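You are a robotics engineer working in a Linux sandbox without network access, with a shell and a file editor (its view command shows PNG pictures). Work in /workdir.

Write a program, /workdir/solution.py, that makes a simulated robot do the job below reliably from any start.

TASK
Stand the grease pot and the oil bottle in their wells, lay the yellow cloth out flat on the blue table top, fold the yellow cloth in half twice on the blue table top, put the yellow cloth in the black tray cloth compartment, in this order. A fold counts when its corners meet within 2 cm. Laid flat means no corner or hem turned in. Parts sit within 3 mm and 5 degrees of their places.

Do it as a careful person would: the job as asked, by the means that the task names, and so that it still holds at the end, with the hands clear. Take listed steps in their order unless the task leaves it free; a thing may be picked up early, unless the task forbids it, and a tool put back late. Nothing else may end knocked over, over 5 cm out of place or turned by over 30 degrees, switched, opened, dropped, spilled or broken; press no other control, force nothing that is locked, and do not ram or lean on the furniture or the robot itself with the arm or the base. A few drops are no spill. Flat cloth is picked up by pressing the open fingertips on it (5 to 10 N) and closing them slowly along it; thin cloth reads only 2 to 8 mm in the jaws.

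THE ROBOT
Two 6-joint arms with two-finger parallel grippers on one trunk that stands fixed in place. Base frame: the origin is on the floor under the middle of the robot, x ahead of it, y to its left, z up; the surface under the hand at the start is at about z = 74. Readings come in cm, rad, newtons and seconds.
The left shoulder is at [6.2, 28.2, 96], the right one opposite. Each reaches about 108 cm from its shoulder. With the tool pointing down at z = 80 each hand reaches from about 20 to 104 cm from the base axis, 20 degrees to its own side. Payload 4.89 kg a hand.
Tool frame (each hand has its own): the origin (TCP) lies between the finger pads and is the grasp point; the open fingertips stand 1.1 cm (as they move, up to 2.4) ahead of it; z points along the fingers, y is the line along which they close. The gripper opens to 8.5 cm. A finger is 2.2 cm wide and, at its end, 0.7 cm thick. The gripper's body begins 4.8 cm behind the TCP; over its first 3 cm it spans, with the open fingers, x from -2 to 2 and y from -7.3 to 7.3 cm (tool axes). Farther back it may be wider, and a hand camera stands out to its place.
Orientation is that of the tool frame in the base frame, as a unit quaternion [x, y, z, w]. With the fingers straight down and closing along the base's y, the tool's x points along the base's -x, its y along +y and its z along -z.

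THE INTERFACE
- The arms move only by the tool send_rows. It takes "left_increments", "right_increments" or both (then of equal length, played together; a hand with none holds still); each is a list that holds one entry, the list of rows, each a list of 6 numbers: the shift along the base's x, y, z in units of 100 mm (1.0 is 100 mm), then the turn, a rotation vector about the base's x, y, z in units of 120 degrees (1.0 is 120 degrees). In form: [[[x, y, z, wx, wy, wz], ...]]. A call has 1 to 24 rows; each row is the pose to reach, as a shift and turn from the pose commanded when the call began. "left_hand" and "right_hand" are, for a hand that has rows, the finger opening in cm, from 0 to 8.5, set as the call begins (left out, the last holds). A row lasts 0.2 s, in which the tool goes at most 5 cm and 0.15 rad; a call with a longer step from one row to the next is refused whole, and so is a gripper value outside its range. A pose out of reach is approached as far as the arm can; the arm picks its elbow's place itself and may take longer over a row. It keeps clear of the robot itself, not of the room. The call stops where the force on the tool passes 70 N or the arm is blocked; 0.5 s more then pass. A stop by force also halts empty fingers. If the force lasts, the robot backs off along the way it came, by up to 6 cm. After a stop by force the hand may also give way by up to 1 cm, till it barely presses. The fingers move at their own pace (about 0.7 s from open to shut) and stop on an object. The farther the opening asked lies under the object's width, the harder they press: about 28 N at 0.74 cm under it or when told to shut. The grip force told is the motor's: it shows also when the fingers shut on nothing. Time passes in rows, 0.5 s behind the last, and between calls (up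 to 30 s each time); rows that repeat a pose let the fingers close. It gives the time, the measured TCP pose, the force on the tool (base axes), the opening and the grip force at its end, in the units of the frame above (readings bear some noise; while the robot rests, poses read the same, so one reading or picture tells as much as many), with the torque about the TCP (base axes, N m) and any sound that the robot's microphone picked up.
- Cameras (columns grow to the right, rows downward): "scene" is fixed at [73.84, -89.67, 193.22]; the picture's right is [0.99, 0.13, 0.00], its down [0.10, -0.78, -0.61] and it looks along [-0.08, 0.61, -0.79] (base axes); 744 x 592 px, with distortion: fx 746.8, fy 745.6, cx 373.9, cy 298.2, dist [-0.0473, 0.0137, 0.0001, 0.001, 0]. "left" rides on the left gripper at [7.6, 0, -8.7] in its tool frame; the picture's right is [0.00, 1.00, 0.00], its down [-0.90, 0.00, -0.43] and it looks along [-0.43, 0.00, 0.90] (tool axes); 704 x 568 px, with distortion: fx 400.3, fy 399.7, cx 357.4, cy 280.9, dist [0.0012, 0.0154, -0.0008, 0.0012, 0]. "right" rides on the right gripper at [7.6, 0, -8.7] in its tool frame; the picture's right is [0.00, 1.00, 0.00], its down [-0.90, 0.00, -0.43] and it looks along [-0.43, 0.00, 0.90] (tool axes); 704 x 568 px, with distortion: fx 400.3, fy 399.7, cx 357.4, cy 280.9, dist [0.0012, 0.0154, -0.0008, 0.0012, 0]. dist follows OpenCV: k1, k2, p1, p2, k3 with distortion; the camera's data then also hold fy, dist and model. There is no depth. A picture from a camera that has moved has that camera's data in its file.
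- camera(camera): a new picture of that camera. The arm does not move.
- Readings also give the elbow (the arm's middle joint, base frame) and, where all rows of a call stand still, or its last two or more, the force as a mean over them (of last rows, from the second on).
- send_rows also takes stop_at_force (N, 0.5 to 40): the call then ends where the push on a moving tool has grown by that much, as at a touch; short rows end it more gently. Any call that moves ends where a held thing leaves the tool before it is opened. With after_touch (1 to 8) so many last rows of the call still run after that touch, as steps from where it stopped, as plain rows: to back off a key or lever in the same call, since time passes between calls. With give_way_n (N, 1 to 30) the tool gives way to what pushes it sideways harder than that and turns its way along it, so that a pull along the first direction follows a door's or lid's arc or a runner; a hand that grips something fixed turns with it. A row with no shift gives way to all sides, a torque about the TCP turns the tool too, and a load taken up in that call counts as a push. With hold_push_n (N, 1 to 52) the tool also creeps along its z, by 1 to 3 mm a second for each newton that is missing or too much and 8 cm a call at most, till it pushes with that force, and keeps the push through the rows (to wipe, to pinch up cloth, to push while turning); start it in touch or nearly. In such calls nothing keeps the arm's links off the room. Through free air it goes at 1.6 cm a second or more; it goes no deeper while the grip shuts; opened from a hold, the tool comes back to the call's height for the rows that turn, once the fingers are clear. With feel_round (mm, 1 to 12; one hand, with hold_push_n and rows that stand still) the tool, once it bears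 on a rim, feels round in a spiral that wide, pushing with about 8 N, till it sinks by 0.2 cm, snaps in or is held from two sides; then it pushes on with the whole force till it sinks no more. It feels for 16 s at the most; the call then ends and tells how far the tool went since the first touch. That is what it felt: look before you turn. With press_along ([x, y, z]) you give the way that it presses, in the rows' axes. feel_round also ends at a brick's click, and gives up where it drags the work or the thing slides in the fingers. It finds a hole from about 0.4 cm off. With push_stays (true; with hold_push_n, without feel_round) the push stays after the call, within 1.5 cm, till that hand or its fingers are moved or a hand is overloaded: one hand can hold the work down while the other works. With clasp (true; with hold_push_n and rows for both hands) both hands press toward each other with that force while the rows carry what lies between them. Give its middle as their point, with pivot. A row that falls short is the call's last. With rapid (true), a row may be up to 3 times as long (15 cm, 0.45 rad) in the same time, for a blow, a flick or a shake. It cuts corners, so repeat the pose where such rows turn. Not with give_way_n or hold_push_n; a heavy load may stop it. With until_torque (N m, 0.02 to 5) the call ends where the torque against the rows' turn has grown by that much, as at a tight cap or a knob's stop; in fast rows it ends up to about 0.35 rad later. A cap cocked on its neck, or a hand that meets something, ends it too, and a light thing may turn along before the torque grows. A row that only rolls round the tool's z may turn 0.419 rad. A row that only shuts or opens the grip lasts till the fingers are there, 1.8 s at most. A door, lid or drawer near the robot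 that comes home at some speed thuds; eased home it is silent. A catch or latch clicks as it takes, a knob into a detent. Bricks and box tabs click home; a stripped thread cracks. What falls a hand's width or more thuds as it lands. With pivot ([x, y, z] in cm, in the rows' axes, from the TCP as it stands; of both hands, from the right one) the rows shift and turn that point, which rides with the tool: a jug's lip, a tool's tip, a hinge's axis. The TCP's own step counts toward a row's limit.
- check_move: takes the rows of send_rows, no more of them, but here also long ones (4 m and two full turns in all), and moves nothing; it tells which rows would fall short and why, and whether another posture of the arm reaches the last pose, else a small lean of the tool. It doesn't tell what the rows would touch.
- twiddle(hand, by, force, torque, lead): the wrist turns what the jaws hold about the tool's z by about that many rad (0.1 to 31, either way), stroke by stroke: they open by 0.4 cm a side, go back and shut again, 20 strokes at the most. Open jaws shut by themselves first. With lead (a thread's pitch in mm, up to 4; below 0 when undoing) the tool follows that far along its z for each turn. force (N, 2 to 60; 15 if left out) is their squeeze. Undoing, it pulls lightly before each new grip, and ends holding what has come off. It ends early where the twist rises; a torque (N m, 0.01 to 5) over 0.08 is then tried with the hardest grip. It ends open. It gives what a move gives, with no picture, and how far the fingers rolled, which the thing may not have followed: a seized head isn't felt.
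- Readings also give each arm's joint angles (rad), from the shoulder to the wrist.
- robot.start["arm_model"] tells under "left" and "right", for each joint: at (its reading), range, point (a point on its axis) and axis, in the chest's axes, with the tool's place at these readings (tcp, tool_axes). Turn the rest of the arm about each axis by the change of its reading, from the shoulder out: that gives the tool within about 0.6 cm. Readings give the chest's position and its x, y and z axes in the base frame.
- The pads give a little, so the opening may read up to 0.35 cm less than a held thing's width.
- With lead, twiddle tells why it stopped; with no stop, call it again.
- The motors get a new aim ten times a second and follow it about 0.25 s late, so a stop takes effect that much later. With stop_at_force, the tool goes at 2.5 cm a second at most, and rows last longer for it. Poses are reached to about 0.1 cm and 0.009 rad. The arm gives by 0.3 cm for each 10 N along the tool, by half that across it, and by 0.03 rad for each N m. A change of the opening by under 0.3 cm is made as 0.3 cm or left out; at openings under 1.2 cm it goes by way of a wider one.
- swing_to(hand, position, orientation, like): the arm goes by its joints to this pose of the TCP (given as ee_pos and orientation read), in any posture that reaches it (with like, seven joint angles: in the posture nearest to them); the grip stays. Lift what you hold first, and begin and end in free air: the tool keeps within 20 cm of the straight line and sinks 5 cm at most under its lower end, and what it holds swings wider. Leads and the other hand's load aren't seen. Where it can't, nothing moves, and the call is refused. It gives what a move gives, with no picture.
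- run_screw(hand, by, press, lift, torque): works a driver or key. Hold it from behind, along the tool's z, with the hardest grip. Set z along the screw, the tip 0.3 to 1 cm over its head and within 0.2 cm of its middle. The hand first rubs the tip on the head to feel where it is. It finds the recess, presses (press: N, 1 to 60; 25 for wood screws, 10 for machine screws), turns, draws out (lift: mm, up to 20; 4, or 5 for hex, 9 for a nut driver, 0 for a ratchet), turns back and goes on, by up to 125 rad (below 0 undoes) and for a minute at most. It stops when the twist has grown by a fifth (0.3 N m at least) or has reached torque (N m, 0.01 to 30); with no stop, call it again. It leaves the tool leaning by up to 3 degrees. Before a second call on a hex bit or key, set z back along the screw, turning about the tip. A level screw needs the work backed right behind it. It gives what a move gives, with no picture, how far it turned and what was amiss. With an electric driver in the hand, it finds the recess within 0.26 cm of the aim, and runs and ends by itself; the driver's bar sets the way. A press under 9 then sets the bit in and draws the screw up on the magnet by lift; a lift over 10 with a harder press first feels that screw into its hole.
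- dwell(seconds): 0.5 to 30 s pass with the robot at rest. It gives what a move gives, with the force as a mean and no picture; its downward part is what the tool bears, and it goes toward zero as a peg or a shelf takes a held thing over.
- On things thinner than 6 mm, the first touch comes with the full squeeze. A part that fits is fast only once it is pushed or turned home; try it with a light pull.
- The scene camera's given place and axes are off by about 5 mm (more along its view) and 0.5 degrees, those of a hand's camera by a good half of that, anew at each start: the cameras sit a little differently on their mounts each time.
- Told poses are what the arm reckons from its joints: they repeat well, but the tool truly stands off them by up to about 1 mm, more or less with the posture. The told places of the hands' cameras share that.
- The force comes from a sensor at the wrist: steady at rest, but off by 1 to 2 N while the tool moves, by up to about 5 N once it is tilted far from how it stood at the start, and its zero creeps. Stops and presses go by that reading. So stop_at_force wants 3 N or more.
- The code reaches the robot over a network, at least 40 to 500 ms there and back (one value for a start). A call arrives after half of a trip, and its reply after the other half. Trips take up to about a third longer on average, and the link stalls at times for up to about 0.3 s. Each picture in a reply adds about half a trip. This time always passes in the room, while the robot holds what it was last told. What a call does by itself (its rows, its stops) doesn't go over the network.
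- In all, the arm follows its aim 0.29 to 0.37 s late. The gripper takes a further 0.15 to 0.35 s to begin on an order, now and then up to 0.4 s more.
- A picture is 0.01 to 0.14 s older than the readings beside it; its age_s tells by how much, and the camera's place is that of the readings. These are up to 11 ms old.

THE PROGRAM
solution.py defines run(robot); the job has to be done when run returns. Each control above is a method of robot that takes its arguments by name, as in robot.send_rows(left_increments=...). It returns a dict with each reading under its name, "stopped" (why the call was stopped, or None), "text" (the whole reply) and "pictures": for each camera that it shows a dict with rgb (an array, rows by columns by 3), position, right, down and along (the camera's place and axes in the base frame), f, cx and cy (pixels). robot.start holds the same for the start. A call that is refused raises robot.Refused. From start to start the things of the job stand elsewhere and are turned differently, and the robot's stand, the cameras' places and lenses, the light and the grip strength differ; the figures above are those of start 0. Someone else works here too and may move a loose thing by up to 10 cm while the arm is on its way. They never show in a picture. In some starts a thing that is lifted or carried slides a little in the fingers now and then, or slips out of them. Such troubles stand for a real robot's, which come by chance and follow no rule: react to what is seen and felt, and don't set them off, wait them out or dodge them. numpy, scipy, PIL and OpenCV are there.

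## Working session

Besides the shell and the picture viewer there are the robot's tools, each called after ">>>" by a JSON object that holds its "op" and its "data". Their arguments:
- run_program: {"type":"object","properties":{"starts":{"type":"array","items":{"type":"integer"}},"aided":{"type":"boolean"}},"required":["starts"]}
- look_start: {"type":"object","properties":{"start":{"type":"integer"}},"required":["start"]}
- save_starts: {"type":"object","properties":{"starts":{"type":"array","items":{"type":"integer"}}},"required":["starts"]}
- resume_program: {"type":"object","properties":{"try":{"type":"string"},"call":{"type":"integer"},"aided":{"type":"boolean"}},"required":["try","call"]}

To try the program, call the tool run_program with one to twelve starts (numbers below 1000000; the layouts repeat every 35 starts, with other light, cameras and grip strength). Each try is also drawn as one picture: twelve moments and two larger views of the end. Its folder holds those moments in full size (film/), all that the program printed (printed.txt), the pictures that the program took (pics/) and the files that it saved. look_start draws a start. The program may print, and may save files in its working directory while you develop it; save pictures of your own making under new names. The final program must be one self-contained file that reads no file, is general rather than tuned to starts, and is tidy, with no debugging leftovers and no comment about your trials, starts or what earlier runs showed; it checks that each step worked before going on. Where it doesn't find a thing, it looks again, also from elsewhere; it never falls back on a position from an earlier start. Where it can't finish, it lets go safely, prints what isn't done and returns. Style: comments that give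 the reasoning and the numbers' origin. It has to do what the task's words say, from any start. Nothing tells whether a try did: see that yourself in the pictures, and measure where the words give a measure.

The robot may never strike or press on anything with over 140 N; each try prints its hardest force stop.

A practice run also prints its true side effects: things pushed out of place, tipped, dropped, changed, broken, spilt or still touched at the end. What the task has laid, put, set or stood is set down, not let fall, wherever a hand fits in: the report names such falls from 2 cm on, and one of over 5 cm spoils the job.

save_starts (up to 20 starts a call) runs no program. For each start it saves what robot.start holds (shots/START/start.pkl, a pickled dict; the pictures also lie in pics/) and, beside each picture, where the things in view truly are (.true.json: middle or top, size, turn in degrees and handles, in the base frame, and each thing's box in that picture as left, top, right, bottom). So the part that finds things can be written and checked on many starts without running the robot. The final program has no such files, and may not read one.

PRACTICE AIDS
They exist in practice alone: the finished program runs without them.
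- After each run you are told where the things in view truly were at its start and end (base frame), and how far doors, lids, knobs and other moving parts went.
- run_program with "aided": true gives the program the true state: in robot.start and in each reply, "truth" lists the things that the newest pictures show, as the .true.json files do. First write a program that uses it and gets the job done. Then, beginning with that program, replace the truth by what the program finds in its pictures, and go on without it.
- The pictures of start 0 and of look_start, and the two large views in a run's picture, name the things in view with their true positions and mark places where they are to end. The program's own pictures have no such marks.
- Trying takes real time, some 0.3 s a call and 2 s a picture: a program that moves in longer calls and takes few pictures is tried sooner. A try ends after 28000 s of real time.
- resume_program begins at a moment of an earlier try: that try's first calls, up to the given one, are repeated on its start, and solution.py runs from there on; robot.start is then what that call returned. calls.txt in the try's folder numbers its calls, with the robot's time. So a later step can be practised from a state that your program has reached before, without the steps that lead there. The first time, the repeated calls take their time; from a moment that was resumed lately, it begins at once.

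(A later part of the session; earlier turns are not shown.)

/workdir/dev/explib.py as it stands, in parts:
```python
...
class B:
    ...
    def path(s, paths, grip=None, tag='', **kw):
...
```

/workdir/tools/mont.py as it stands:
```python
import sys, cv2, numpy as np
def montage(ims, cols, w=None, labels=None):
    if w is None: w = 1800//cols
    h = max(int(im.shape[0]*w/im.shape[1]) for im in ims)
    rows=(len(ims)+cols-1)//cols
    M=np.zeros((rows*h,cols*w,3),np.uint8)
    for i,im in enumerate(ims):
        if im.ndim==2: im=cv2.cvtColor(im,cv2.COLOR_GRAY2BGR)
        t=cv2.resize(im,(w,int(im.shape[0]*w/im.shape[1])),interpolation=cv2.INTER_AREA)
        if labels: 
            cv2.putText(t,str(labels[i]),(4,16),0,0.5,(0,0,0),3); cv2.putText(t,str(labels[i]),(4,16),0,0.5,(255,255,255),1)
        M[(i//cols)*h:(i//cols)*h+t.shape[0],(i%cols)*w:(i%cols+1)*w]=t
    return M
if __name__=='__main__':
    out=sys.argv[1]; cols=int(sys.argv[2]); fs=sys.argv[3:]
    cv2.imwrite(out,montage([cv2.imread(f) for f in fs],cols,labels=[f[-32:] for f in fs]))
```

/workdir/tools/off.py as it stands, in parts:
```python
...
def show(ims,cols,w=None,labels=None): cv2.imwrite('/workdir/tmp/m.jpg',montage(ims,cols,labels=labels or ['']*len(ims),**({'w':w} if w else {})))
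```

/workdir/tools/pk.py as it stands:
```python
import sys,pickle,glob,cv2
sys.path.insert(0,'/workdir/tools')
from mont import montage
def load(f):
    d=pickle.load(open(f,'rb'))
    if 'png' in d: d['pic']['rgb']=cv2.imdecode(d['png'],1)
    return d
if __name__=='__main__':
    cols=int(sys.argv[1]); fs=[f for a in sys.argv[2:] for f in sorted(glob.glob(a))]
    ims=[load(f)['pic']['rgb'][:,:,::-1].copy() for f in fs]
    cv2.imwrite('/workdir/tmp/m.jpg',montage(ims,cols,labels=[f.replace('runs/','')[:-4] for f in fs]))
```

>>> {"op": "run_program", "data": {"starts": [8,43,78,113,148,183,218,253,288,323,358,393], "aided": true}}

```text
start 8: the program ran to its end; ended at 124 s after 67 calls; force stops 0; side effects: none; picture: runs/028_start8/film.png
truly, at the start (base frame, cm): grease pot middle [80.8, 28.7, 76.7], turned -154.0 degrees; oil bottle middle [78.1, 16.1, 78.2], turned 113.0 degrees; yellow cloth middle [65.0, -6.3, 76.1], its own corners [[70.3, -15.7, 75.8], [66.1, -4.8, 74.1], [67.4, 5.9, 74.5], [52.6, -9.9, 74.1]], 25% lying open; blue table top top [64.8, -1.3, 74.0], turned 90.0 degrees; black tray cloth compartment top [52.0, 22.2, 74.4], turned 90.0 degrees; brown carton right bottom flap middle [38.3, 75.0, 74.5], turned to -0.0 degrees (shut 90.0, open 0.0); brown carton back bottom flap middle [37.9, 78.0, 75.1], turned to 0.0 degrees (shut 90.0, open 0.0); red tape gun middle [50.2, 54.4, 76.9], turned 10.0 degrees; brown carton back wall middle [46.8, 78.0, 75.1], turned to 178.0 degrees (shut 90.0, open 0.0); brown carton back top flap middle [55.7, 78.0, 75.1], turned to 0.0 degrees (shut 90.0, open 0.0); order label middle [69.3, 72.0, 81.5], turned -90.0 degrees; brown carton front bottom flap middle [37.9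, 94.0, 74.2], turned to 0.0 degrees (shut 90.0, open 0.0); brown carton left bottom flap middle [38.3, 97.0, 74.8], turned to 0.0 degrees (shut 90.0, open 0.0); copper choke middle [66.5, -48.5, 75.8], turned -90.0 degrees; copper choke middle [59.5, -48.5, 75.8], turned -90.0 degrees; thumb nut middle [74.0, -48.5, 76.3], turned -90.0 degrees
truly, at the end (base frame, cm): grease pot middle [80.8, 28.7, 76.7], turned -154.0 degrees; oil bottle middle [78.1, 16.1, 78.2], turned 113.0 degrees; yellow cloth middle [64.3, 2.9, 75.4], its own corners [[73.6, 2.3, 74.2], [43.4, 4.6, 74.4], [71.9, -2.7, 74.5], [64.5, 0.2, 74.1]], 33% lying open; blue table top top [64.8, -1.3, 74.0], turned 90.0 degrees; black tray cloth compartment top [52.0, 22.2, 74.4], turned 90.0 degrees
truly, parts that move: brown carton right bottom flap turns from 90 (shut) to 0 (open) degrees: -0 at the start, -0 to -0 on the way, -0 at the end; brown carton back bottom flap turns from 90 (shut) to 0 (open) degrees: 0 at the start, 0 to 0 on the way, 0 at the end; brown carton back wall turns from 90 (shut) to 0 (open) degrees: 178 at the start, 178 to 178 on the way, 178 at the end; brown carton back top flap turns from 90 (shut) to 0 (open) degrees: 0 at the start, 0 to 0 on the way, 0 at the end; brown carton front bottom flap turns from 90 (shut) to 0 (open) degrees: 0 at the start, 0 to 0 on the way, 0 at the end; brown carton left bottom flap turns from 90 (shut) to 0 (open) degrees: 0 at the start, 0 to 0 on the way, 0 at the end

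start 43: the program ran to its end; ended at 113 s after 66 calls; force stops 0; side effects: none; picture: runs/028_start43/film.png
truly, at the start (base frame, cm): grease pot middle [80.8, 28.7, 76.7], turned -154.0 degrees; oil bottle middle [78.1, 16.1, 78.2], turned 113.0 degrees; yellow cloth middle [65.0, -6.3, 76.1], its own corners [[70.3, -15.7, 75.8], [66.1, -4.8, 74.1], [67.4, 5.9, 74.5], [52.6, -9.9, 74.1]], 25% lying open; blue table top top [64.8, -1.3, 74.0], turned 90.0 degrees; black tray cloth compartment top [52.0, 22.2, 74.4], turned 90.0 degrees; black tray middle [48.8, 22.2, 75.5], turned -90.0 degrees; red tape gun middle [50.2, 54.4, 76.9], turned 10.0 degrees
truly, at the end (base frame, cm): grease pot middle [80.8, 28.7, 76.7], turned -154.0 degrees; oil bottle middle [78.1, 16.1, 78.2], turned 113.0 degrees; yellow cloth middle [63.9, 3.5, 74.7], its own corners [[67.6, -8.7, 74.1], [42.8, 5.9, 74.4], [72.4, 0.0, 74.7], [66.1, 0.9, 74.1]], 54% lying open; blue table top top [64.8, -1.3, 74.0], turned 90.0 degrees; black tray cloth compartment top [52.0, 22.2, 74.4], turned 90.0 degrees; red tape gun middle [50.2, 54.4, 76.9], turned 10.0 degrees

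start 78: the program ran to its end; ended at 181 s after 101 calls; force stops 0; side effects: none; picture: runs/028_start78/film.png
truly, at the start (base frame, cm): grease pot middle [80.8, 28.7, 76.7], turned -154.0 degrees; oil bottle middle [78.1, 16.1, 78.2], turned 113.0 degrees; yellow cloth middle [65.0, -6.2, 76.1], its own corners [[70.4, -15.7, 75.8], [66.1, -4.8, 74.1], [67.4, 5.9, 74.5], [52.6, -9.9, 74.1]], 25% lying open; blue table top top [64.8, -1.3, 74.0], turned 90.0 degrees; black tray cloth compartment top [52.0, 22.2, 74.4], turned 90.0 degrees; black tray middle [48.8, 22.2, 75.5], turned -90.0 degrees; red tape gun middle [50.2, 54.4, 76.9], turned 10.0 degrees
truly, at the end (base frame, cm): grease pot middle [80.8, 28.7, 76.7], turned -154.0 degrees; oil bottle middle [78.1, 16.1, 78.2], turned 113.0 degrees; yellow cloth middle [57.6, -11.2, 74.2], its own corners [[70.9, -26.1, 74.1], [71.5, 4.8, 75.7], [42.0, 4.1, 74.1], [42.7, -27.3, 74.4]], 96% lying open; blue table top top [64.8, -1.3, 74.0], turned 90.0 degrees; black tray cloth compartment top [52.0, 22.2, 74.4], turned 90.0 degrees; red tape gun middle [50.2, 54.4, 76.9], turned 10.0 degrees

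start 113: the program ran to its end; ended at 146 s after 65 calls; force stops 0; side effects: none; picture: runs/028_start113/film.png
truly, at the start (base frame, cm): grease pot middle [80.8, 28.7, 76.7], turned -154.0 degrees; oil bottle middle [78.1, 16.1, 78.2], turned 113.0 degrees; yellow cloth middle [65.0, -6.3, 76.1], its own corners [[70.3, -15.7, 75.8], [66.1, -4.8, 74.1], [67.4, 5.9, 74.5], [52.6, -9.9, 74.1]], 25% lying open; blue table top top [64.8, -1.3, 74.0], turned 90.0 degrees; black tray cloth compartment top [52.0, 22.2, 74.4], turned 90.0 degrees; red tape gun middle [50.2, 54.4, 76.9], turned 10.0 degrees; black tray middle [48.8, 22.2, 75.5], turned -90.0 degrees; order label middle [69.3, 72.0, 81.5], turned -90.0 degrees; copper choke middle [59.5, -48.5, 75.8], turned -90.0 degrees
truly, at the end (base frame, cm): grease pot middle [80.8, 28.7, 76.7], turned -154.0 degrees; oil bottle middle [78.1, 16.1, 78.2], turned 113.0 degrees; yellow cloth middle [57.0, 2.0, 75.2], its own corners [[51.4, 5.9, 74.1], [78.6, 5.1, 74.8], [48.4, 11.4, 76.9], [44.9, -2.2, 74.1]], 48% lying open; blue table top top [64.8, -1.3, 74.0], turned 90.0 degrees; black tray cloth compartment top [52.0, 22.2, 74.4], turned 90.0 degrees

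start 148: the program ran to its end; ended at 159 s after 81 calls; force stops 0; side effects: none; picture: runs/028_start148/film.png
truly, at the start (base frame, cm): grease pot middle [80.8, 28.7, 76.7], turned -154.0 degrees; oil bottle middle [78.1, 16.1, 78.2], turned 113.0 degrees; yellow cloth middle [65.0, -6.3, 76.1], its own corners [[70.3, -15.7, 75.8], [66.1, -4.8, 74.1], [67.4, 5.9, 74.5], [52.6, -9.9, 74.1]], 25% lying open; blue table top top [64.8, -1.3, 74.0], turned 90.0 degrees; black tray cloth compartment top [52.0, 22.2, 74.4], turned 90.0 degrees; black tray middle [48.8, 22.2, 75.5], turned -90.0 degrees; red tape gun middle [50.2, 54.4, 76.9], turned 10.0 degrees
truly, at the end (base frame, cm): grease pot middle [80.8, 28.7, 76.7], turned -154.0 degrees; oil bottle middle [78.1, 16.1, 78.2], turned 113.0 degrees; yellow cloth middle [57.7, -13.4, 74.1], its own corners [[72.4, -29.9, 74.2], [73.5, 1.0, 74.1], [43.2, 3.1, 74.2], [43.5, -25.9, 74.1]], 98% lying open; blue table top top [64.8, -1.3, 74.0], turned 90.0 degrees; black tray cloth compartment top [52.0, 22.2, 74.4], turned 90.0 degrees; red tape gun middle [50.2, 54.4, 76.9], turned 10.0 degrees

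start 183: the program ran to its end; ended at 168 s after 81 calls; force stops 0; side effects: none; picture: runs/028_start183/film.png
truly, at the start (base frame, cm): grease pot middle [80.8, 28.7, 76.7], turned -154.0 degrees; oil bottle middle [78.1, 16.1, 78.2], turned 113.0 degrees; yellow cloth middle [65.0, -6.3, 76.1], its own corners [[70.3, -15.7, 75.8], [66.1, -4.8, 74.1], [67.4, 5.9, 74.5], [52.6, -9.9, 74.1]], 25% lying open; blue table top top [64.8, -1.3, 74.0], turned 90.0 degrees; black tray cloth compartment top [52.0, 22.2, 74.4], turned 90.0 degrees; black tray middle [48.8, 22.2, 75.5], turned -90.0 degrees; red tape gun middle [50.2, 54.4, 76.9], turned 10.0 degrees; copper choke middle [59.5, -48.5, 75.8], turned -90.0 degrees
truly, at the end (base frame, cm): grease pot middle [80.8, 28.7, 76.7], turned -154.0 degrees; oil bottle middle [78.1, 16.1, 78.2], turned 113.0 degrees; yellow cloth middle [58.1, -12.6, 74.1], its own corners [[73.1, -29.0, 74.2], [74.1, 1.9, 74.1], [43.1, 3.7, 74.1], [41.8, -27.4, 74.1]], 99% lying open; blue table top top [64.8, -1.3, 74.0], turned 90.0 degrees; black tray cloth compartment top [52.0, 22.2, 74.4], turned 90.0 degrees; red tape gun middle [50.2, 54.4, 76.9], turned 10.0 degrees

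start 218: the program ran to its end; ended at 166 s after 84 calls; force stops 0; side effects: none; picture: runs/028_start218/film.png
truly, at the start (base frame, cm): grease pot middle [80.8, 28.7, 76.7], turned -154.0 degrees; oil bottle middle [78.1, 16.1, 78.2], turned 113.0 degrees; yellow cloth middle [65.0, -6.3, 76.1], its own corners [[70.3, -15.7, 75.8], [66.1, -4.8, 74.1], [67.4, 5.9, 74.5], [52.6, -9.9, 74.1]], 25% lying open; blue table top top [64.8, -1.3, 74.0], turned 90.0 degrees; black tray cloth compartment top [52.0, 22.2, 74.4], turned 90.0 degrees; red tape gun middle [50.2, 54.4, 76.9], turned 10.0 degrees; copper choke middle [66.5, -48.5, 75.8], turned -90.0 degrees; copper choke middle [59.5, -48.5, 75.8], turned -90.0 degrees; thumb nut middle [74.0, -48.5, 76.3], turned -90.0 degrees; order label middle [69.3, 72.0, 81.5], turned -90.0 degrees; black tray middle [48.8, 22.2, 75.5], turned -90.0 degrees; motor brush middle [66.5, -54.7, 75.7], turned -90.0 degrees; thumb nut middle [74.0, -54.5, 76.3], turned -90.0 degrees; brush clip middle [59.5, -54.7, 75.5], turned -90.0 degrees; label feeder middle [71.9, 72.0, 77.7], turned -90.0 degrees
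truly, at the end (base frame, cm): grease pot middle [80.8, 28.7, 76.7], turned -154.0 degrees; oil bottle middle [78.1, 16.1, 78.2], turned 113.0 degrees; yellow cloth middle [59.2, 1.4, 75.2], its own corners [[52.2, -2.5, 74.1], [79.2, 4.1, 74.2], [50.7, 9.3, 74.1], [49.7, 3.0, 74.4]], 45% lying open; blue table top top [64.8, -1.3, 74.0], turned 90.0 degrees; black tray cloth compartment top [52.0, 22.2, 74.4], turned 90.0 degrees; black tray middle [48.8, 22.2, 75.5], turned -90.0 degrees

start 253: the program ran to its end; ended at 144 s after 67 calls; force stops 0; side effects: none; picture: runs/028_start253/film.png
truly, at the start (base frame, cm): grease pot middle [80.8, 28.7, 76.7], turned -154.0 degrees; oil bottle middle [78.1, 16.1, 78.2], turned 113.0 degrees; yellow cloth middle [65.0, -6.3, 76.1], its own corners [[70.3, -15.7, 75.8], [66.1, -4.8, 74.1], [67.4, 5.9, 74.5], [52.6, -9.9, 74.1]], 25% lying open; blue table top top [64.8, -1.3, 74.0], turned 90.0 degrees; black tray cloth compartment top [52.0, 22.2, 74.4], turned 90.0 degrees; red tape gun middle [50.2, 54.4, 76.9], turned 10.0 degrees; black tray middle [48.8, 22.2, 75.5], turned -90.0 degrees; order label middle [69.3, 72.0, 81.5], turned -90.0 degrees; label feeder middle [71.9, 72.0, 77.7], turned -90.0 degrees; copper choke middle [59.5, -48.5, 75.8], turned -90.0 degrees
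truly, at the end (base frame, cm): grease pot middle [80.8, 28.7, 76.7], turned -154.0 degrees; oil bottle middle [78.1, 16.1, 78.2], turned 113.0 degrees; yellow cloth middle [56.9, -24.8, 74.6], its own corners [[79.0, -27.3, 75.9], [54.0, -28.2, 74.2], [47.7, -18.9, 74.1], [55.1, -28.9, 74.2]], 41% lying open; blue table top top [64.8, -1.3, 74.0], turned 90.0 degrees; black tray cloth compartment top [52.0, 22.2, 74.4], turned 90.0 degrees; copper choke middle [59.5, -48.5, 75.8], turned -90.0 degrees; copper choke middle [66.5, -48.5, 75.8], turned -90.0 degrees; thumb nut middle [74.0, -48.5, 76.3], turned -90.0 degrees

start 288: the program ran to its end; ended at 138 s after 67 calls; force stops 0; side effects: none; picture: runs/028_start288/film.png
truly, at the start (base frame, cm): grease pot middle [80.8, 28.7, 76.7], turned -154.0 degrees; oil bottle middle [78.1, 16.1, 78.2], turned 113.0 degrees; yellow cloth middle [65.0, -6.2, 76.1], its own corners [[70.4, -15.7, 75.8], [66.1, -4.8, 74.1], [67.4, 5.9, 74.5], [52.6, -9.9, 74.1]], 25% lying open; blue table top top [64.8, -1.3, 74.0], turned 90.0 degrees; black tray cloth compartment top [52.0, 22.2, 74.4], turned 90.0 degrees; black tray middle [48.8, 22.2, 75.5], turned -90.0 degrees; red tape gun middle [50.2, 54.4, 76.9], turned 10.0 degrees
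truly, at the end (base frame, cm): grease pot middle [80.8, 28.7, 76.7], turned -154.0 degrees; oil bottle middle [78.1, 16.1, 78.2], turned 113.0 degrees; yellow cloth middle [58.2, -25.1, 75.2], its own corners [[78.7, -28.0, 75.2], [50.7, -31.6, 74.1], [58.6, -22.2, 74.1], [49.7, -29.9, 74.5]], 27% lying open; blue table top top [64.8, -1.3, 74.0], turned 90.0 degrees; black tray cloth compartment top [52.0, 22.2, 74.4], turned 90.0 degrees; red tape gun middle [50.2, 54.4, 76.9], turned 10.0 degrees

start 323: the program ran to its end; ended at 197 s after 92 calls; force stops 1, the hardest at 70 N; side effects: none; picture: runs/028_start323/film.png
truly, at the start (base frame, cm): grease pot middle [80.8, 28.7, 76.7], turned -154.0 degrees; oil bottle middle [78.1, 16.1, 78.2], turned 113.0 degrees; yellow cloth middle [65.0, -6.2, 76.1], its own corners [[70.4, -15.7, 75.8], [66.1, -4.8, 74.1], [67.4, 5.9, 74.5], [52.6, -9.9, 74.1]], 25% lying open; blue table top top [64.8, -1.3, 74.0], turned 90.0 degrees; black tray cloth compartment top [52.0, 22.2, 74.4], turned 90.0 degrees; black tray middle [48.8, 22.2, 75.5], turned -90.0 degrees; red tape gun middle [50.2, 54.4, 76.9], turned 10.0 degrees; copper choke middle [66.5, -48.5, 75.8], turned -90.0 degrees; copper choke middle [59.5, -48.5, 75.8], turned -90.0 degrees; thumb nut middle [74.0, -48.5, 76.3], turned -90.0 degrees
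truly, at the end (base frame, cm): grease pot middle [80.8, 28.7, 76.7], turned -154.0 degrees; oil bottle middle [78.1, 16.1, 78.2], turned 113.0 degrees; yellow cloth middle [56.7, -11.2, 74.2], its own corners [[72.0, -27.2, 74.2], [72.1, 4.0, 74.3], [46.1, 4.9, 74.3], [43.2, -26.4, 74.1]], 92% lying open; blue table top top [64.8, -1.3, 74.0], turned 90.0 degrees; black tray cloth compartment top [52.0, 22.2, 74.4], turned 90.0 degrees; red tape gun middle [50.2, 54.4, 76.9], turned 10.0 degrees

start 358: the program ran to its end; ended at 245 s after 119 calls; force stops 0; side effects: none; picture: runs/028_start358/film.png
truly, at the start (base frame, cm): grease pot middle [80.8, 28.7, 76.7], turned -154.0 degrees; oil bottle middle [78.1, 16.1, 78.2], turned 113.0 degrees; yellow cloth middle [65.0, -6.2, 76.1], its own corners [[70.4, -15.7, 75.8], [66.1, -4.8, 74.1], [67.4, 5.9, 74.5], [52.6, -9.9, 74.1]], 25% lying open; blue table top top [64.8, -1.3, 74.0], turned 90.0 degrees; black tray cloth compartment top [52.0, 22.2, 74.4], turned 90.0 degrees; black tray middle [48.8, 22.2, 75.5], turned -90.0 degrees; red tape gun middle [50.2, 54.4, 76.9], turned 10.0 degrees
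truly, at the end (base frame, cm): grease pot middle [80.8, 28.7, 76.7], turned -154.0 degrees; oil bottle middle [78.1, 16.1, 78.2], turned 113.0 degrees; yellow cloth middle [56.8, -11.4, 74.2], its own corners [[72.6, -27.4, 74.1], [72.1, 4.4, 74.1], [41.0, 4.2, 75.1], [41.8, -26.1, 74.1]], 97% lying open; blue table top top [64.8, -1.3, 74.0], turned 90.0 degrees; black tray cloth compartment top [52.0, 22.2, 74.4], turned 90.0 degrees; red tape gun middle [50.2, 54.4, 76.9], turned 10.0 degrees

start 393: the program ran to its end; ended at 157 s after 81 calls; force stops 0; side effects: none; picture: runs/028_start393/film.png
truly, at the start (base frame, cm): grease pot middle [80.8, 28.7, 76.7], turned -154.0 degrees; oil bottle middle [78.1, 16.1, 78.2], turned 113.0 degrees; yellow cloth middle [65.0, -6.3, 76.1], its own corners [[70.3, -15.7, 75.8], [66.1, -4.8, 74.1], [67.4, 5.9, 74.5], [52.6, -9.9, 74.1]], 25% lying open; blue table top top [64.8, -1.3, 74.0], turned 90.0 degrees; black tray cloth compartment top [52.0, 22.2, 74.4], turned 90.0 degrees; red tape gun middle [50.2, 54.4, 76.9], turned 10.0 degrees; black tray middle [48.8, 22.2, 75.5], turned -90.0 degrees; order label middle [69.3, 72.0, 81.5], turned -90.0 degrees; copper choke middle [59.5, -48.5, 75.8], turned -90.0 degrees
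truly, at the end (base frame, cm): grease pot middle [80.8, 28.7, 76.7], turned -154.0 degrees; oil bottle middle [78.1, 16.1, 78.2], turned 113.0 degrees; yellow cloth middle [60.6, -12.3, 74.1], its own corners [[75.9, -28.1, 74.4], [75.9, 2.8, 75.1], [45.1, 3.5, 74.3], [44.6, -27.0, 74.1]], 99% lying open; blue table top top [64.8, -1.3, 74.0], turned 90.0 degrees; black tray cloth compartment top [52.0, 22.2, 74.4], turned 90.0 degrees; red tape gun middle [50.2, 54.4, 76.9], turned 10.0 degrees
```

```bash
cd /workdir; for s in 8 43 78 113 148 183 218 253 288 323 358 393; do echo "== $s"; grep -E "^(VAR|SEE|RELAY|TAUT|PINCH|Trace|.*Error)" runs/028_start$s/log.txt | cut -c1-130 ; done; grep -A14 -E "^SEE first" runs/028_start8/log.txt | cut -c1-330 | tail -12
```

```text
== 8
VAR ('diag', 1.2, 3, 1, 'pat')
PINCH [0.17, 0.19]
TAUT 29.3 [0.17, 0.19]
SEE first 976 [0.5 0.1 0.1 0.2] [0.1 0.2 0.1 0.1] 3:0.8/0.0 0:0.3/0.1 1:0.6/1.1 2:0.5/0.1
TAUT 40.0 29.3
RELAY [0.12, 0.17, 0.12, 0.05]
SEE 0 326 [2.3 2.5 3.1 0.1] [0.4 1.5 2.2 0.9] 1:2.3/0.3 2:6.4/0.4 0:8.6/0.1 1:3.6/0.3
== 43
VAR ('diag', 1.2, 3, 1, 'sweep')
PINCH [0.16, 0.23]
TAUT 29.8 [0.16, 0.23]
SEE first 987 [0.6 0.1 0.1 0.2] [0.1 0.2 0.2 0.3] 3:0.9/0.0 0:0.2/0.1 1:0.9/1.1 2:0.6/0.3
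TAUT 40.1 29.8
RELAY [0.16, 0.12, 0.16, 0.0]
SEE 0 541 [0.9 0.8 4.8 1.7] [0.3 2.8 1.  0.5] 1:1.0/0.3 0:6.7/0.0 2:9.9/0.6 2:15.2/0.6
== 78
VAR ('diag', 1.6, 3, 1, 'sweep')
PINCH [0.17, 0.24]
TAUT 29.3 [0.17, 0.24]
SEE first 973 [0.5 0.1 0.1 0.2] [0.1 0.2 0.2 0.1] 3:0.8/0.0 0:0.1/0.0 1:0.5/1.1 2:0.3/0.2
RELAY empty [0.19, 0.0]
SEE 0 974 [0.5 0.5 0.6 0.1] [0.1 0.5 0.2 0.1] 3:0.6/0.0 0:0.5/0.3 1:1.1/0.9 2:0.2/0.2
RELAY empty [0.19, 0.0]
SEE 1 975 [0.5 0.4 0.6 0.1] [0.2 0.2 0.1 0.1] 3:0.6/0.0 0:0.6/0.6 1:1.0/0.8 2:0.2/0.2
TAUT 28.2 29.1
RELAY [0.19, 0.17, 0.19, 0.17]
SEE 2 911 [0.3 0.1 0.3 0.3] [1.1 0.1 0.1 0.1] 1:2.4/0.5 0:1.7/2.6 3:0.8/1.2 2:0.0/0.0
TAUT 31.1 29.2
RELAY [0.24, 0.17, 0.19, 0.17]
SEE 3 962 [0.4 0.2 0.1 0.8] [0.1 0.3 0.4 0.2] 2:0.7/0.0 3:0.3/0.3 0:1.5/0.0 1:1.8/1.6
== 113
VAR ('diag', 1.6, 3, 0, 'sweep')
PINCH [0.15, 0.22]
TAUT 29.3 [0.15, 0.22]
SEE first 983 [0.8 0.1 0.1 0.2] [0.1 0.2 0.2 0.2] 3:1.5/0.0 0:0.3/0.1 1:0.9/1.2 2:0.5/0.2
TAUT 40.0 29.0
RELAY [0.15, 0.22, 0.15, 0.0]
SEE 0 475 [3.8 2.9 3.6 1.1] [1.3 0.4 1.  3.2] 2:5.2/2.8 3:8.7/0.0 1:4.0/0.7 1:14.1/0.7
== 148
VAR ('diag', 2.6, 3, 0, 'reverse')
PINCH [0.15, 0.25]
TAUT 29.1 [0.15, 0.25]
SEE first 981 [0.8 0.1 0.1 0.2] [0.1 0.2 0.2 0.2] 3:1.5/0.0 0:0.2/0.0 1:0.6/1.1 2:0.3/0.3
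RELAY empty [0.35, 0.0]
SEE 0 987 [0.8 0.3 0.7 0.1] [0.1 0.3 0.2 0.1] 3:1.2/0.0 0:0.2/0.1 1:0.5/0.0 2:0.3/0.3
RELAY empty [0.0, 0.33]
SEE 1 988 [2.2 0.2 0.4 0.3] [0.1 0.2 0.3 0.2] 3:3.5/0.0 0:0.0/0.1 1:0.3/0.0 2:0.2/0.2
RELAY empty [0.33, 0.0]
SEE 2 988 [2.  0.2 1.4 0.2] [0.1 0.3 0.2 0.1] 3:3.1/0.0 0:0.1/0.1 1:1.3/0.0 2:0.3/0.2
RELAY empty [0.0, 0.25]
SEE 3 985 [2.1 0.2 1.2 0.1] [0.2 0.2 0.3 0.2] 3:3.6/0.0 0:0.1/0.1 1:1.0/0.0 2:0.2/0.1
== 183
VAR ('diag', 2.2, 2.2, 0, 'reverse')
PINCH [0.16, 0.24]
TAUT 29.2 [0.16, 0.24]
SEE first 975 [0.5 0.1 0.2 0.2] [0.2 0.2 0.1 0.3] 3:1.0/0.0 0:0.2/0.0 1:0.5/1.1 2:0.2/0.1
RELAY empty [0.19, 0.0]
SEE 0 979 [0.5 0.6 0.8 0.1] [0.1 0.4 0.1 0.1] 3:0.7/0.0 0:0.5/0.1 1:0.6/0.0 2:0.2/0.1
RELAY empty [0.0, 0.19]
SEE 1 985 [0.6 0.4 0.7 0.1] [0.1 0.3 0.2 0.1] 3:0.5/0.0 0:0.4/0.1 1:0.4/0.0 2:0.0/0.2
RELAY empty [0.24, 0.0]
SEE 2 986 [0.5 0.4 0.9 0. ] [0.1 0.4 0.1 0.1] 3:0.5/0.0 0:0.4/0.0 1:0.7/0.0 2:0.0/0.3
RELAY empty [0.03, 0.19]
SEE 3 983 [0.3 0.3 0.9 0.2] [0.2 0.2 0.2 0.2] 3:0.1/0.0 0:0.2/0.1 1:0.6/0.0 2:0.1/0.0
== 218
VAR ('diag', 3.3, 3, 0, 'reverse')
PINCH [0.16, 0.19]
TAUT 29.0 [0.16, 0.19]
SEE first 982 [0.6 0.2 0.1 0.2] [0.1 0.2 0.2 0.1] 3:0.8/0.0 0:0.2/0.1 1:0.6/1.1 2:0.5/0.2
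RELAY empty [0.24, 0.08]
SEE 0 981 [0.5 0.1 1.1 0.2] [0.1 0.5 0.7 0.1] 3:0.6/0.0 0:0.2/0.1 1:1.2/0.4 2:0.3/0.2
RELAY empty [0.03, 0.16]
SEE 1 967 [0.9 0.1 1.  0.4] [0.7 0.5 0.6 0.7] 3:0.8/0.0 0:0.1/0.1 1:1.0/0.4 2:0.3/0.1
TAUT 40.0 26.7
RELAY [0.24, 0.13, 0.24, 0.08]
SEE 2 444 [7.  0.  3.4 1.5] [1.3 0.3 1.4 3.4] 2:10.3/0.0 0:6.9/0.0 1:4.8/0.1 1:10.2/0.1
== 253
VAR ('across', 2.4, 2.5, 0, 'reverse')
PINCH [0.17, 0.24]
TAUT 29.9 [0.17, 0.21]
SEE first 985 [0.7 0.1 0.1 0. ] [0.1 0.2 0.2 0.2] 3:0.9/0.0 0:0.2/0.0 1:0.7/1.1 2:0.5/0.3
TAUT 40.0 27.8
RELAY [0.21, 0.21, 0.03, 0.21]
SEE 0 407 [8.4 0.  2.  1.2] [3.7 0.5 1.9 1.5] 2:13.9/0.0 3:5.8/0.1 0:2.5/1.8 2:6.6/0.0
== 288
VAR ('along', 2.3, 2.5, 0, 'reverse')
PINCH [0.16, 0.24]
TAUT 30.0 [0.16, 0.24]
SEE first 985 [0.6 0.1 0.2 0.1] [0.1 0.2 0.1 0.2] 3:0.9/0.0 0:0.2/0.1 1:0.7/1.2 2:0.4/0.2
TAUT 40.0 26.6
RELAY [0.64, 0.44, 0.0, 0.24]
SEE 0 264 [3.8 1.5 0.  0.9] [1.  0.5 0.3 1.6] 3:14.3/0.4 1:1.5/0.0 0:0.8/1.1 0:3.6/1.1
== 323
VAR ('hem', 2.3, 2.5, 0, 'reverse')
PINCH [0.15, 0.2]
TAUT 30.0 [0.15, 0.2]
SEE first 975 [0.5 0.1 0.2 0.1] [0.1 0.2 0.1 0.2] 3:0.9/0.0 0:0.4/0.1 1:0.7/1.2 2:0.2/0.2
RELAY empty [0.27, 0.0]
SEE 0 974 [0.6 0.4 0.4 0.1] [0.2 0.2 0.1 0.1] 3:0.6/0.0 0:0.3/0.0 1:0.4/0.2 2:0.1/0.2
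TAUT 29.5 29.1
RELAY [0.65, 0.24, 0.15, 0.24]
SEE 1 902 [0.2 0.2 0.3 0.4] [0.3 0.2 0.2 0.2] 2:2.1/0.0 3:0.5/0.0 0:0.3/0.1 1:0.5/0.2
RELAY empty [0.15, 0.0]
SEE 2 897 [0.3 0.  0.3 0.4] [0.2 0.1 0.3 0.2] 2:2.0/0.0 3:0.5/0.0 0:0.2/0.1 1:0.5/0.2
RELAY empty [0.0, 0.0]
SEE 3 907 [0.  0.3 0.4 0. ] [0.1 0.3 0.2 0.5] 3:0.3/0.0 0:0.2/0.1 1:0.5/0.2 2:2.6/0.2
== 358
VAR ('hem', 1.3, 2.5, 1, 'sweep')
PINCH [0.16, 0.24]
TAUT 29.8 [0.16, 0.24]
SEE first 977 [0.7 0.  0.1 0.1] [0.1 0.2 0.1 0.2] 3:1.4/0.0 0:0.4/0.1 1:0.7/1.1 2:0.3/0.2
TAUT 29.5 28.6
RELAY [0.16, 0.24, 0.16, 0.24]
SEE 0 984 [0.  0.8 0.3 0.1] [0.1 0.1 0.1 0.2] 0:0.2/1.0 3:1.4/1.1 2:0.3/0.0 1:0.6/0.1
TAUT 29.7 29.3
RELAY [0.24, 0.56, 0.24, 0.24]
SEE 1 978 [0.8 0.3 0.1 0. ] [0.1 0.1 0.1 0.3] 3:1.4/0.0 0:0.2/0.0 1:0.3/0.1 2:0.5/0.9
TAUT 29.6 29.0
RELAY [0.52, 0.24, 0.24, 0.24]
SEE 2 972 [0.  0.  0.7 0.2] [0.5 0.1 0.1 0.2] 1:0.1/1.1 0:0.6/1.0 3:1.3/0.9 2:0.2/0.0
TAUT 29.6 29.3
RELAY [0.24, 0.24, 0.24, 0.24]
SEE 3 966 [0.  0.2 0.2 0.2] [0.6 0.1 0.1 0.1] 2:0.6/1.0 3:1.0/0.0 0:0.2/0.0 1:0.2/0.0
== 393
VAR ('diag', 0.8, 3.5, 1, 'sweep')
PINCH [0.17, 0.2]
TAUT 29.0 [0.17, 0.2]
SEE first 980 [0.5 0.1 0.1 0.2] [0.1 0.2 0.2 0.2] 3:0.9/0.0 0:0.3/0.1 1:0.7/1.1 2:0.4/0.2
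RELAY empty [0.09, 0.0]
SEE 0 980 [0.5 0.6 0.5 0.1] [0.2 0.3 0.2 0.1] 3:0.7/0.0 0:0.7/0.3 1:0.9/0.8 2:0.3/0.2
RELAY empty [0.17, 0.0]
SEE 1 989 [0.6 0.4 0.6 0.1] [0.1 0.2 0.2 0.1] 3:0.6/0.0 0:0.5/0.3 1:1.1/0.8 2:0.2/0.2
RELAY empty [0.2, 0.0]
SEE 2 985 [0.6 0.5 0.6 0. ] [0.1 0.2 0.2 0.1] 3:0.7/0.0 0:0.5/0.3 1:1.1/0.9 2:0.1/0.2
RELAY empty [0.17, 0.0]
SEE 3 989 [0.6 0.4 0.5 0. ] [0.2 0.1 0.2 0.1] 3:0.7/0.0 0:0.3/0.3 1:1.1/1.0 2:0.2/0.2
   #44 [  157] t=82.5 n=6  {'stop_at_force': 4} l [73.48, 1.27, 74.08, -0.83, -0.0, -0.0] F[0.1, 0.3, 2.0] g3.0/0.1 | r [72.2, -28.08, 74.09, 0.75, -0.0, 0.0] F[0.0, 0.0, 0.4] g3.0/0.2 stopped in row 5 (left hand): the force on the tool changed by as much as was asked; the commanded pose now li
   #45 [  161] t=83.7 n=2  {'hold_push_n': 6} l [73.47, 1.28, 74.06, -0.83, -0.0, -0.0] F[-0.7, 0.6, 5.8] g3.0/0.8 | r [72.21, -28.08, 74.03, 0.75, 0.0, 0.0] F[-1.4, -1.1, 8.3] g3.0/1.0 
   #46 [  185] t=89.4 n=1 {'left': 0, 'right': 0}  l [73.39, 1.05, 74.13, -0.83, -0.0, -0.01] F[-1.7, -4.2, 5.5] g0.12/42.7 | r [72.13, -27.89, 74.09, 0.74, 0.0, 0.01] F[-3.1, 4.8, 10.7] g0.17/5.6 
   #47 PIC left pinched ([[72.0, -28.0, 74.2], [73.4, 1.0, 74.8], [43.6, 3.5, 74.2], [42.5, -27.0, 74.1]], 0.98, 75.0)
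   #48 PIC right pinched ([[72.0, -28.0, 74.2], [73.4, 1.0, 74.8], [43.6, 3.5, 74.2], [42.5, -27.0, 74.1]], 0.98, 75.0)
   #49 [  200] t=92.5 n=14   l [66.48, 2.81, 100.85, -1.57, 0.01, 0.01] F[1.1, -0.7, -1.1] g0.12/42.9 | r [66.47, -25.35, 100.68, 1.57, 0.01, -0.0] F[-0.4, -0.3, -0.5] g0.05/0.1 stopped in row 11 (right hand): the held thing left the tool; the commanded pose is now the measured one
   #50 [  211] t=96.0 n=14  {'stop_at_force': 3.5} l [70.37, 5.87, 105.57, -1.57, 0.01, 0.0] F[1.2, -0.8, -0.7] g0.12/42.9 | r [70.37, -28.36, 105.52, 1.57, 0.01, -0.0] F[-0.4, -0.5, -0.4] g0.05/0.1 
   #51 [  223] t=99.3 n=13  {'stop_at_force': 3.5} l [74.0, 8.77, 110.02, -1.57, -0.01, 0.0] F[0.9, 0.0, -0.7] g0.12/42.8 | r [73.99, -31.24, 109.99, 1.57, -0.0, -0.0] F[-0.4, -0.4, 0.1] g0.05/0.0 
TAUT 40.0 29.3
   #52 [  230] t=101.3 n=5   l [82.03, 4.7, 106.93, -1.58, 0.11, -0.05] F[0.7, -0.2, -1.3] g0.12/42.8 | r [82.02, -27.18, 107.0, 1.58, -0.01, -0.0] F[-0.1, -0.7, -0.7] g0.05/0.1 
   #53 [  253] t=106.2 n=21   l [43.99, 4.74, 74.69, -1.57, 0.0, -0.0] F[0.6, 0.0, 0.3] g0.07/42.6 | r [44.03, -27.16, 74.65, 1.57, 0.01, 0.0] F[0.3, -0.3, -0.1] g0.05/0.1 
   #54 PIC left held ([[73.6, 2.3, 74.3], [44.0, 4.7, 75.4], [71.8, -2.7, 74.5], [64.5, 0.2, 74.1]], 0.33, 78.7)
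```

```bash
cd /workdir; for s in 8 78 148 183 358 393; do echo "== $s"; grep -B4 -E "PIC left pinched" runs/028_start$s/log.txt | grep -E "hold_push|'left': 0, 'right': 0" | sed -E 's/\[ +[0-9]+\] //; s/, -?0\.0[0-9]?, -?0\.0[0-9]?\]/]/g' | cut -c1-260 | head -6 ; done
```

```text
== 8
   #45 t=83.7 n=2  {'hold_push_n': 6} l [73.47, 1.28, 74.06, -0.83] F[-0.7, 0.6, 5.8] g3.0/0.8 | r [72.21, -28.08, 74.03, 0.75] F[-1.4, -1.1, 8.3] g3.0/1.0 
   #46 t=89.4 n=1 {'left': 0, 'right': 0}  l [73.39, 1.05, 74.13, -0.83] F[-1.7, -4.2, 5.5] g0.12/42.7 | r [72.13, -27.89, 74.09, 0.74] F[-3.1, 4.8, 10.7] g0.17/5.6 
== 78
   #45 t=80.8 n=2  {'hold_push_n': 6} l [73.2, 0.78, 74.03, -0.83] F[-0.6, 0.8, 5.6] g3.0/0.3 | r [71.97, -28.04, 74.05, 0.74] F[-0.5, -0.8, 4.4] g3.05/0.3 
   #46 t=86.5 n=1 {'left': 0, 'right': 0}  l [73.18, 0.66, 74.12, -0.83] F[-1.8, -1.9, 7.0] g0.19/37.4 | r [71.99, -27.91, 74.12, 0.74] F[-1.1, 1.5, 6.4] g0.0/1.8 
   #55 t=102.4 n=2  {'hold_push_n': 6} l [73.73, 0.78, 74.04, -0.84] F[-0.6, 0.5, 5.1] g3.0/0.2 | r [72.4, -28.16, 74.05, 0.75] F[-1.7, -0.9, 8.3] g3.0/0.7 
   #56 t=103.9 n=1 {'left': 0, 'right': 0}  l [73.64, 0.61, 74.11, -0.83] F[-2.2, -3.7, 7.1] g0.19/38.2 | r [72.38, -27.98, 74.13, 0.75] F[-1.1, 2.3, 8.0] g0.0/29.8 
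   #65 t=118.9 n=2  {'hold_push_n': 6} l [74.04, 0.85, 74.04, -0.83] F[0.0, 0.6, 5.3] g3.0/0.1 | r [72.94, -28.25, 74.04, 0.75] F[-0.6, -0.4, 6.1] g3.0/0.1 
   #66 t=120.4 n=1 {'left': 0, 'right': 0}  l [73.97, 0.59, 74.1, -0.83] F[-2.4, -5.1, 6.6] g0.19/37.7 | r [72.89, -28.13, 74.1, 0.75] F[-2.1, 2.4, 8.6] g0.17/38.3 
== 148
   #45 t=83.4 n=2  {'hold_push_n': 6} l [72.61, -0.21, 73.94, -0.84] F[-2.7, 1.4, 8.2] g3.0/0.4 | r [71.24, -27.7, 74.06, 0.73] F[-2.0, -0.3, 6.5] g3.05/0.8 
   #46 t=89.1 n=1 {'left': 0, 'right': 0}  l [72.72, -0.22, 73.99, -0.84] F[0.4, -1.6, 9.1] g0.35/4.2 | r [71.29, -27.66, 74.09, 0.73] F[0.1, 0.3, 5.5] g0.0/2.0 
   #55 t=105.3 n=2  {'hold_push_n': 6} l [45.36, 1.95, 73.98, -2.41] F[-1.0, 0.6, 5.1] g3.08/1.2 | r [43.88, -25.68, 74.03, 2.3] F[-0.7, -0.3, 5.7] g3.05/0.4 
   #56 t=111.1 n=1 {'left': 0, 'right': 0}  l [45.4, 1.95, 74.03, -2.42] F[-1.2, -1.2, 7.2] g0.0/18.8 | r [43.98, -25.61, 74.09, 2.3] F[2.6, 3.6, 7.3] g0.33/3.5 
   #65 t=127.2 n=2  {'hold_push_n': 6} l [72.5, -0.13, 73.93, -0.85] F[-2.0, 0.5, 7.7] g3.0/0.2 | r [70.88, -27.77, 74.06, 0.73] F[-1.3, -0.2, 6.4] g3.05/0.2 
   #66 t=132.9 n=1 {'left': 0, 'right': 0}  l [72.48, -0.14, 74.0, -0.85] F[0.3, -1.5, 7.0] g0.33/5.2 | r [70.9, -27.75, 74.11, 0.73] F[0.4, 0.7, 7.0] g0.0/1.7 
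== 183
   #45 t=89.8 n=2  {'hold_push_n': 6} l [72.69, 0.52, 74.22, -0.83] F[-1.8, 0.8, 6.4] g2.19/0.1 | r [71.54, -27.4, 74.1, 0.74] F[-0.4, 0.0, 4.9] g2.24/0.1 
   #46 t=92.0 n=1 {'left': 0, 'right': 0}  l [72.73, 0.46, 74.23, -0.83] F[0.5, -0.4, 5.9] g0.19/31.8 | r [71.54, -27.38, 74.1, 0.74] F[0.9, 0.2, 4.2] g0.0/26.2 
   #55 t=109.2 n=2  {'hold_push_n': 6} l [44.73, 2.08, 74.19, -2.4] F[-1.7, 0.5, 5.6] g2.19/0.3 | r [43.62, -25.99, 74.13, 2.32] F[0.0, -0.1, 1.8] g2.16/0.1 
   #56 t=111.3 n=1 {'left': 0, 'right': 0}  l [44.63, 2.08, 74.21, -2.4] F[-0.6, -0.2, 1.8] g0.0/26.0 | r [43.67, -26.04, 74.05, 2.32] F[-20.0, -0.7, 52.9] g0.19/31.3 
   #65 t=130.1 n=2  {'hold_push_n': 6} l [72.68, 0.62, 74.21, -0.82] F[-1.1, 0.3, 5.9] g2.19/0.1 | r [71.7, -27.52, 74.08, 0.75] F[-2.8, 0.0, 9.2] g2.19/0.4 
   #66 t=136.0 n=1 {'left': 0, 'right': 0}  l [72.76, 0.58, 74.22, -0.82] F[0.9, -1.6, 5.5] g0.24/13.1 | r [71.73, -27.47, 74.09, 0.75] F[-2.8, 0.8, 8.4] g0.0/25.7 
== 358
   #45 t=95.9 n=2  {'hold_push_n': 6} l [73.14, 0.67, 74.06, -1.62] F[0.4, -0.6, 4.3] g2.48/0.1 | r [71.78, -27.95, 74.1, 1.52] F[0.1, -0.7, 4.9] g2.56/0.8 
   #46 t=97.7 n=1 {'left': 0, 'right': 0}  l [73.18, 0.66, 74.13, -1.62] F[1.0, -1.1, 5.7] g0.16/25.7 | r [71.75, -27.9, 74.14, 1.52] F[-1.9, 0.2, 5.9] g0.24/25.9 
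   #64 t=132.6 n=2  {'hold_push_n': 6} l [73.16, 2.21, 74.09, -1.62] F[-0.3, 0.0, 4.1] g2.48/0.0 | r [71.66, -27.03, 74.1, 1.51] F[0.3, -0.4, 4.7] g2.56/0.0 
   #65 t=138.6 n=1 {'left': 0, 'right': 0}  l [73.15, 2.2, 74.15, -1.62] F[-0.8, -0.2, 6.2] g0.24/25.2 | r [71.62, -27.0, 74.13, 1.52] F[-2.7, 0.5, 8.4] g0.56/3.0 
   #85 t=175.8 n=2  {'hold_push_n': 6} l [71.21, 2.04, 74.06, -1.61] F[-1.4, 0.7, 6.3] g2.56/1.1 | r [70.23, -26.94, 74.08, 1.54] F[0.1, 0.0, 4.6] g2.56/0.3 
   #86 t=181.8 n=1 {'left': 0, 'right': 0}  l [71.19, 1.99, 74.1, -1.61] F[-2.9, 0.9, 6.5] g0.52/3.2 | r [70.21, -26.96, 74.11, 1.54] F[-1.9, -0.3, 5.0] g0.24/25.5 
== 393
   #45 t=89.8 n=2  {'hold_push_n': 6} l [73.88, 1.64, 74.02, -0.83] F[-0.3, 1.3, 6.1] g3.51/0.8 | r [72.69, -28.44, 74.03, 0.75] F[-0.3, -0.2, 4.4] g3.51/1.3 
   #46 t=91.6 n=1 {'left': 0, 'right': 0}  l [73.79, 1.43, 74.12, -0.83] F[-2.4, -2.9, 7.2] g0.09/43.8 | r [72.68, -28.35, 74.11, 0.75] F[-1.6, 2.0, 7.2] g0.0/32.6 
   #55 t=109.8 n=2  {'hold_push_n': 6} l [74.42, 1.48, 74.04, -0.81] F[-1.0, 1.0, 6.0] g3.51/0.3 | r [73.63, -28.86, 74.02, 0.76] F[-0.8, -0.5, 4.3] g3.48/0.5 
   #56 t=111.6 n=1 {'left': 0, 'right': 0}  l [74.35, 1.34, 74.15, -0.81] F[-2.5, -3.1, 6.3] g0.17/43.5 | r [73.59, -28.66, 74.11, 0.76] F[-2.0, 2.6, 7.8] g0.0/34.5 
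   #65 t=128.5 n=2  {'hold_push_n': 6} l [75.1, 1.94, 74.02, -0.82] F[-1.1, 1.2, 7.1] g3.57/0.7 | r [73.87, -28.49, 74.03, 0.75] F[-0.8, -0.7, 4.7] g3.51/0.6 
   #66 t=130.4 n=1 {'left': 0, 'right': 0}  l [74.98, 1.74, 74.12, -0.82] F[-3.0, -5.0, 9.4] g0.2/44.0 | r [73.89, -28.39, 74.1, 0.75] F[-1.5, 3.2, 7.3] g0.0/33.6 
```

```bash
cd /workdir; cat > tmp/pp.py <<'E'
exec(open('/workdir/tools/off.py').read())
import sys
ims=[];lab=[]
for a in sys.argv[2:]:
    r,_,sl=a.partition(':'); fs=sorted(glob.glob(f'/workdir/runs/{r}/p*{sys.argv[1]}*.pkl'))
    for f in eval(f'fs[{sl or ":"}]'):
        d=load(f); im=np.asarray(d['pic']['rgb'])[:,:,::-1]; h='left' if '_left_' in os.path.basename(f) else 'right'
        ims.append(im[230:480,210:510].copy()); lab.append(r.split('start')[-1]+' '+os.path.basename(f)[:6]+' %.2f'%d['reply'][h+'_finger_gap'])
show(ims,6,w=300,labels=lab)
E
python3 tmp/pp.py pinched 028_start8::2 028_start78::2 028_start148::4 028_start183::4 028_start218::2 028_start253 028_start288 028_start323::2 028_start358::4
```

```text
(no output)
```

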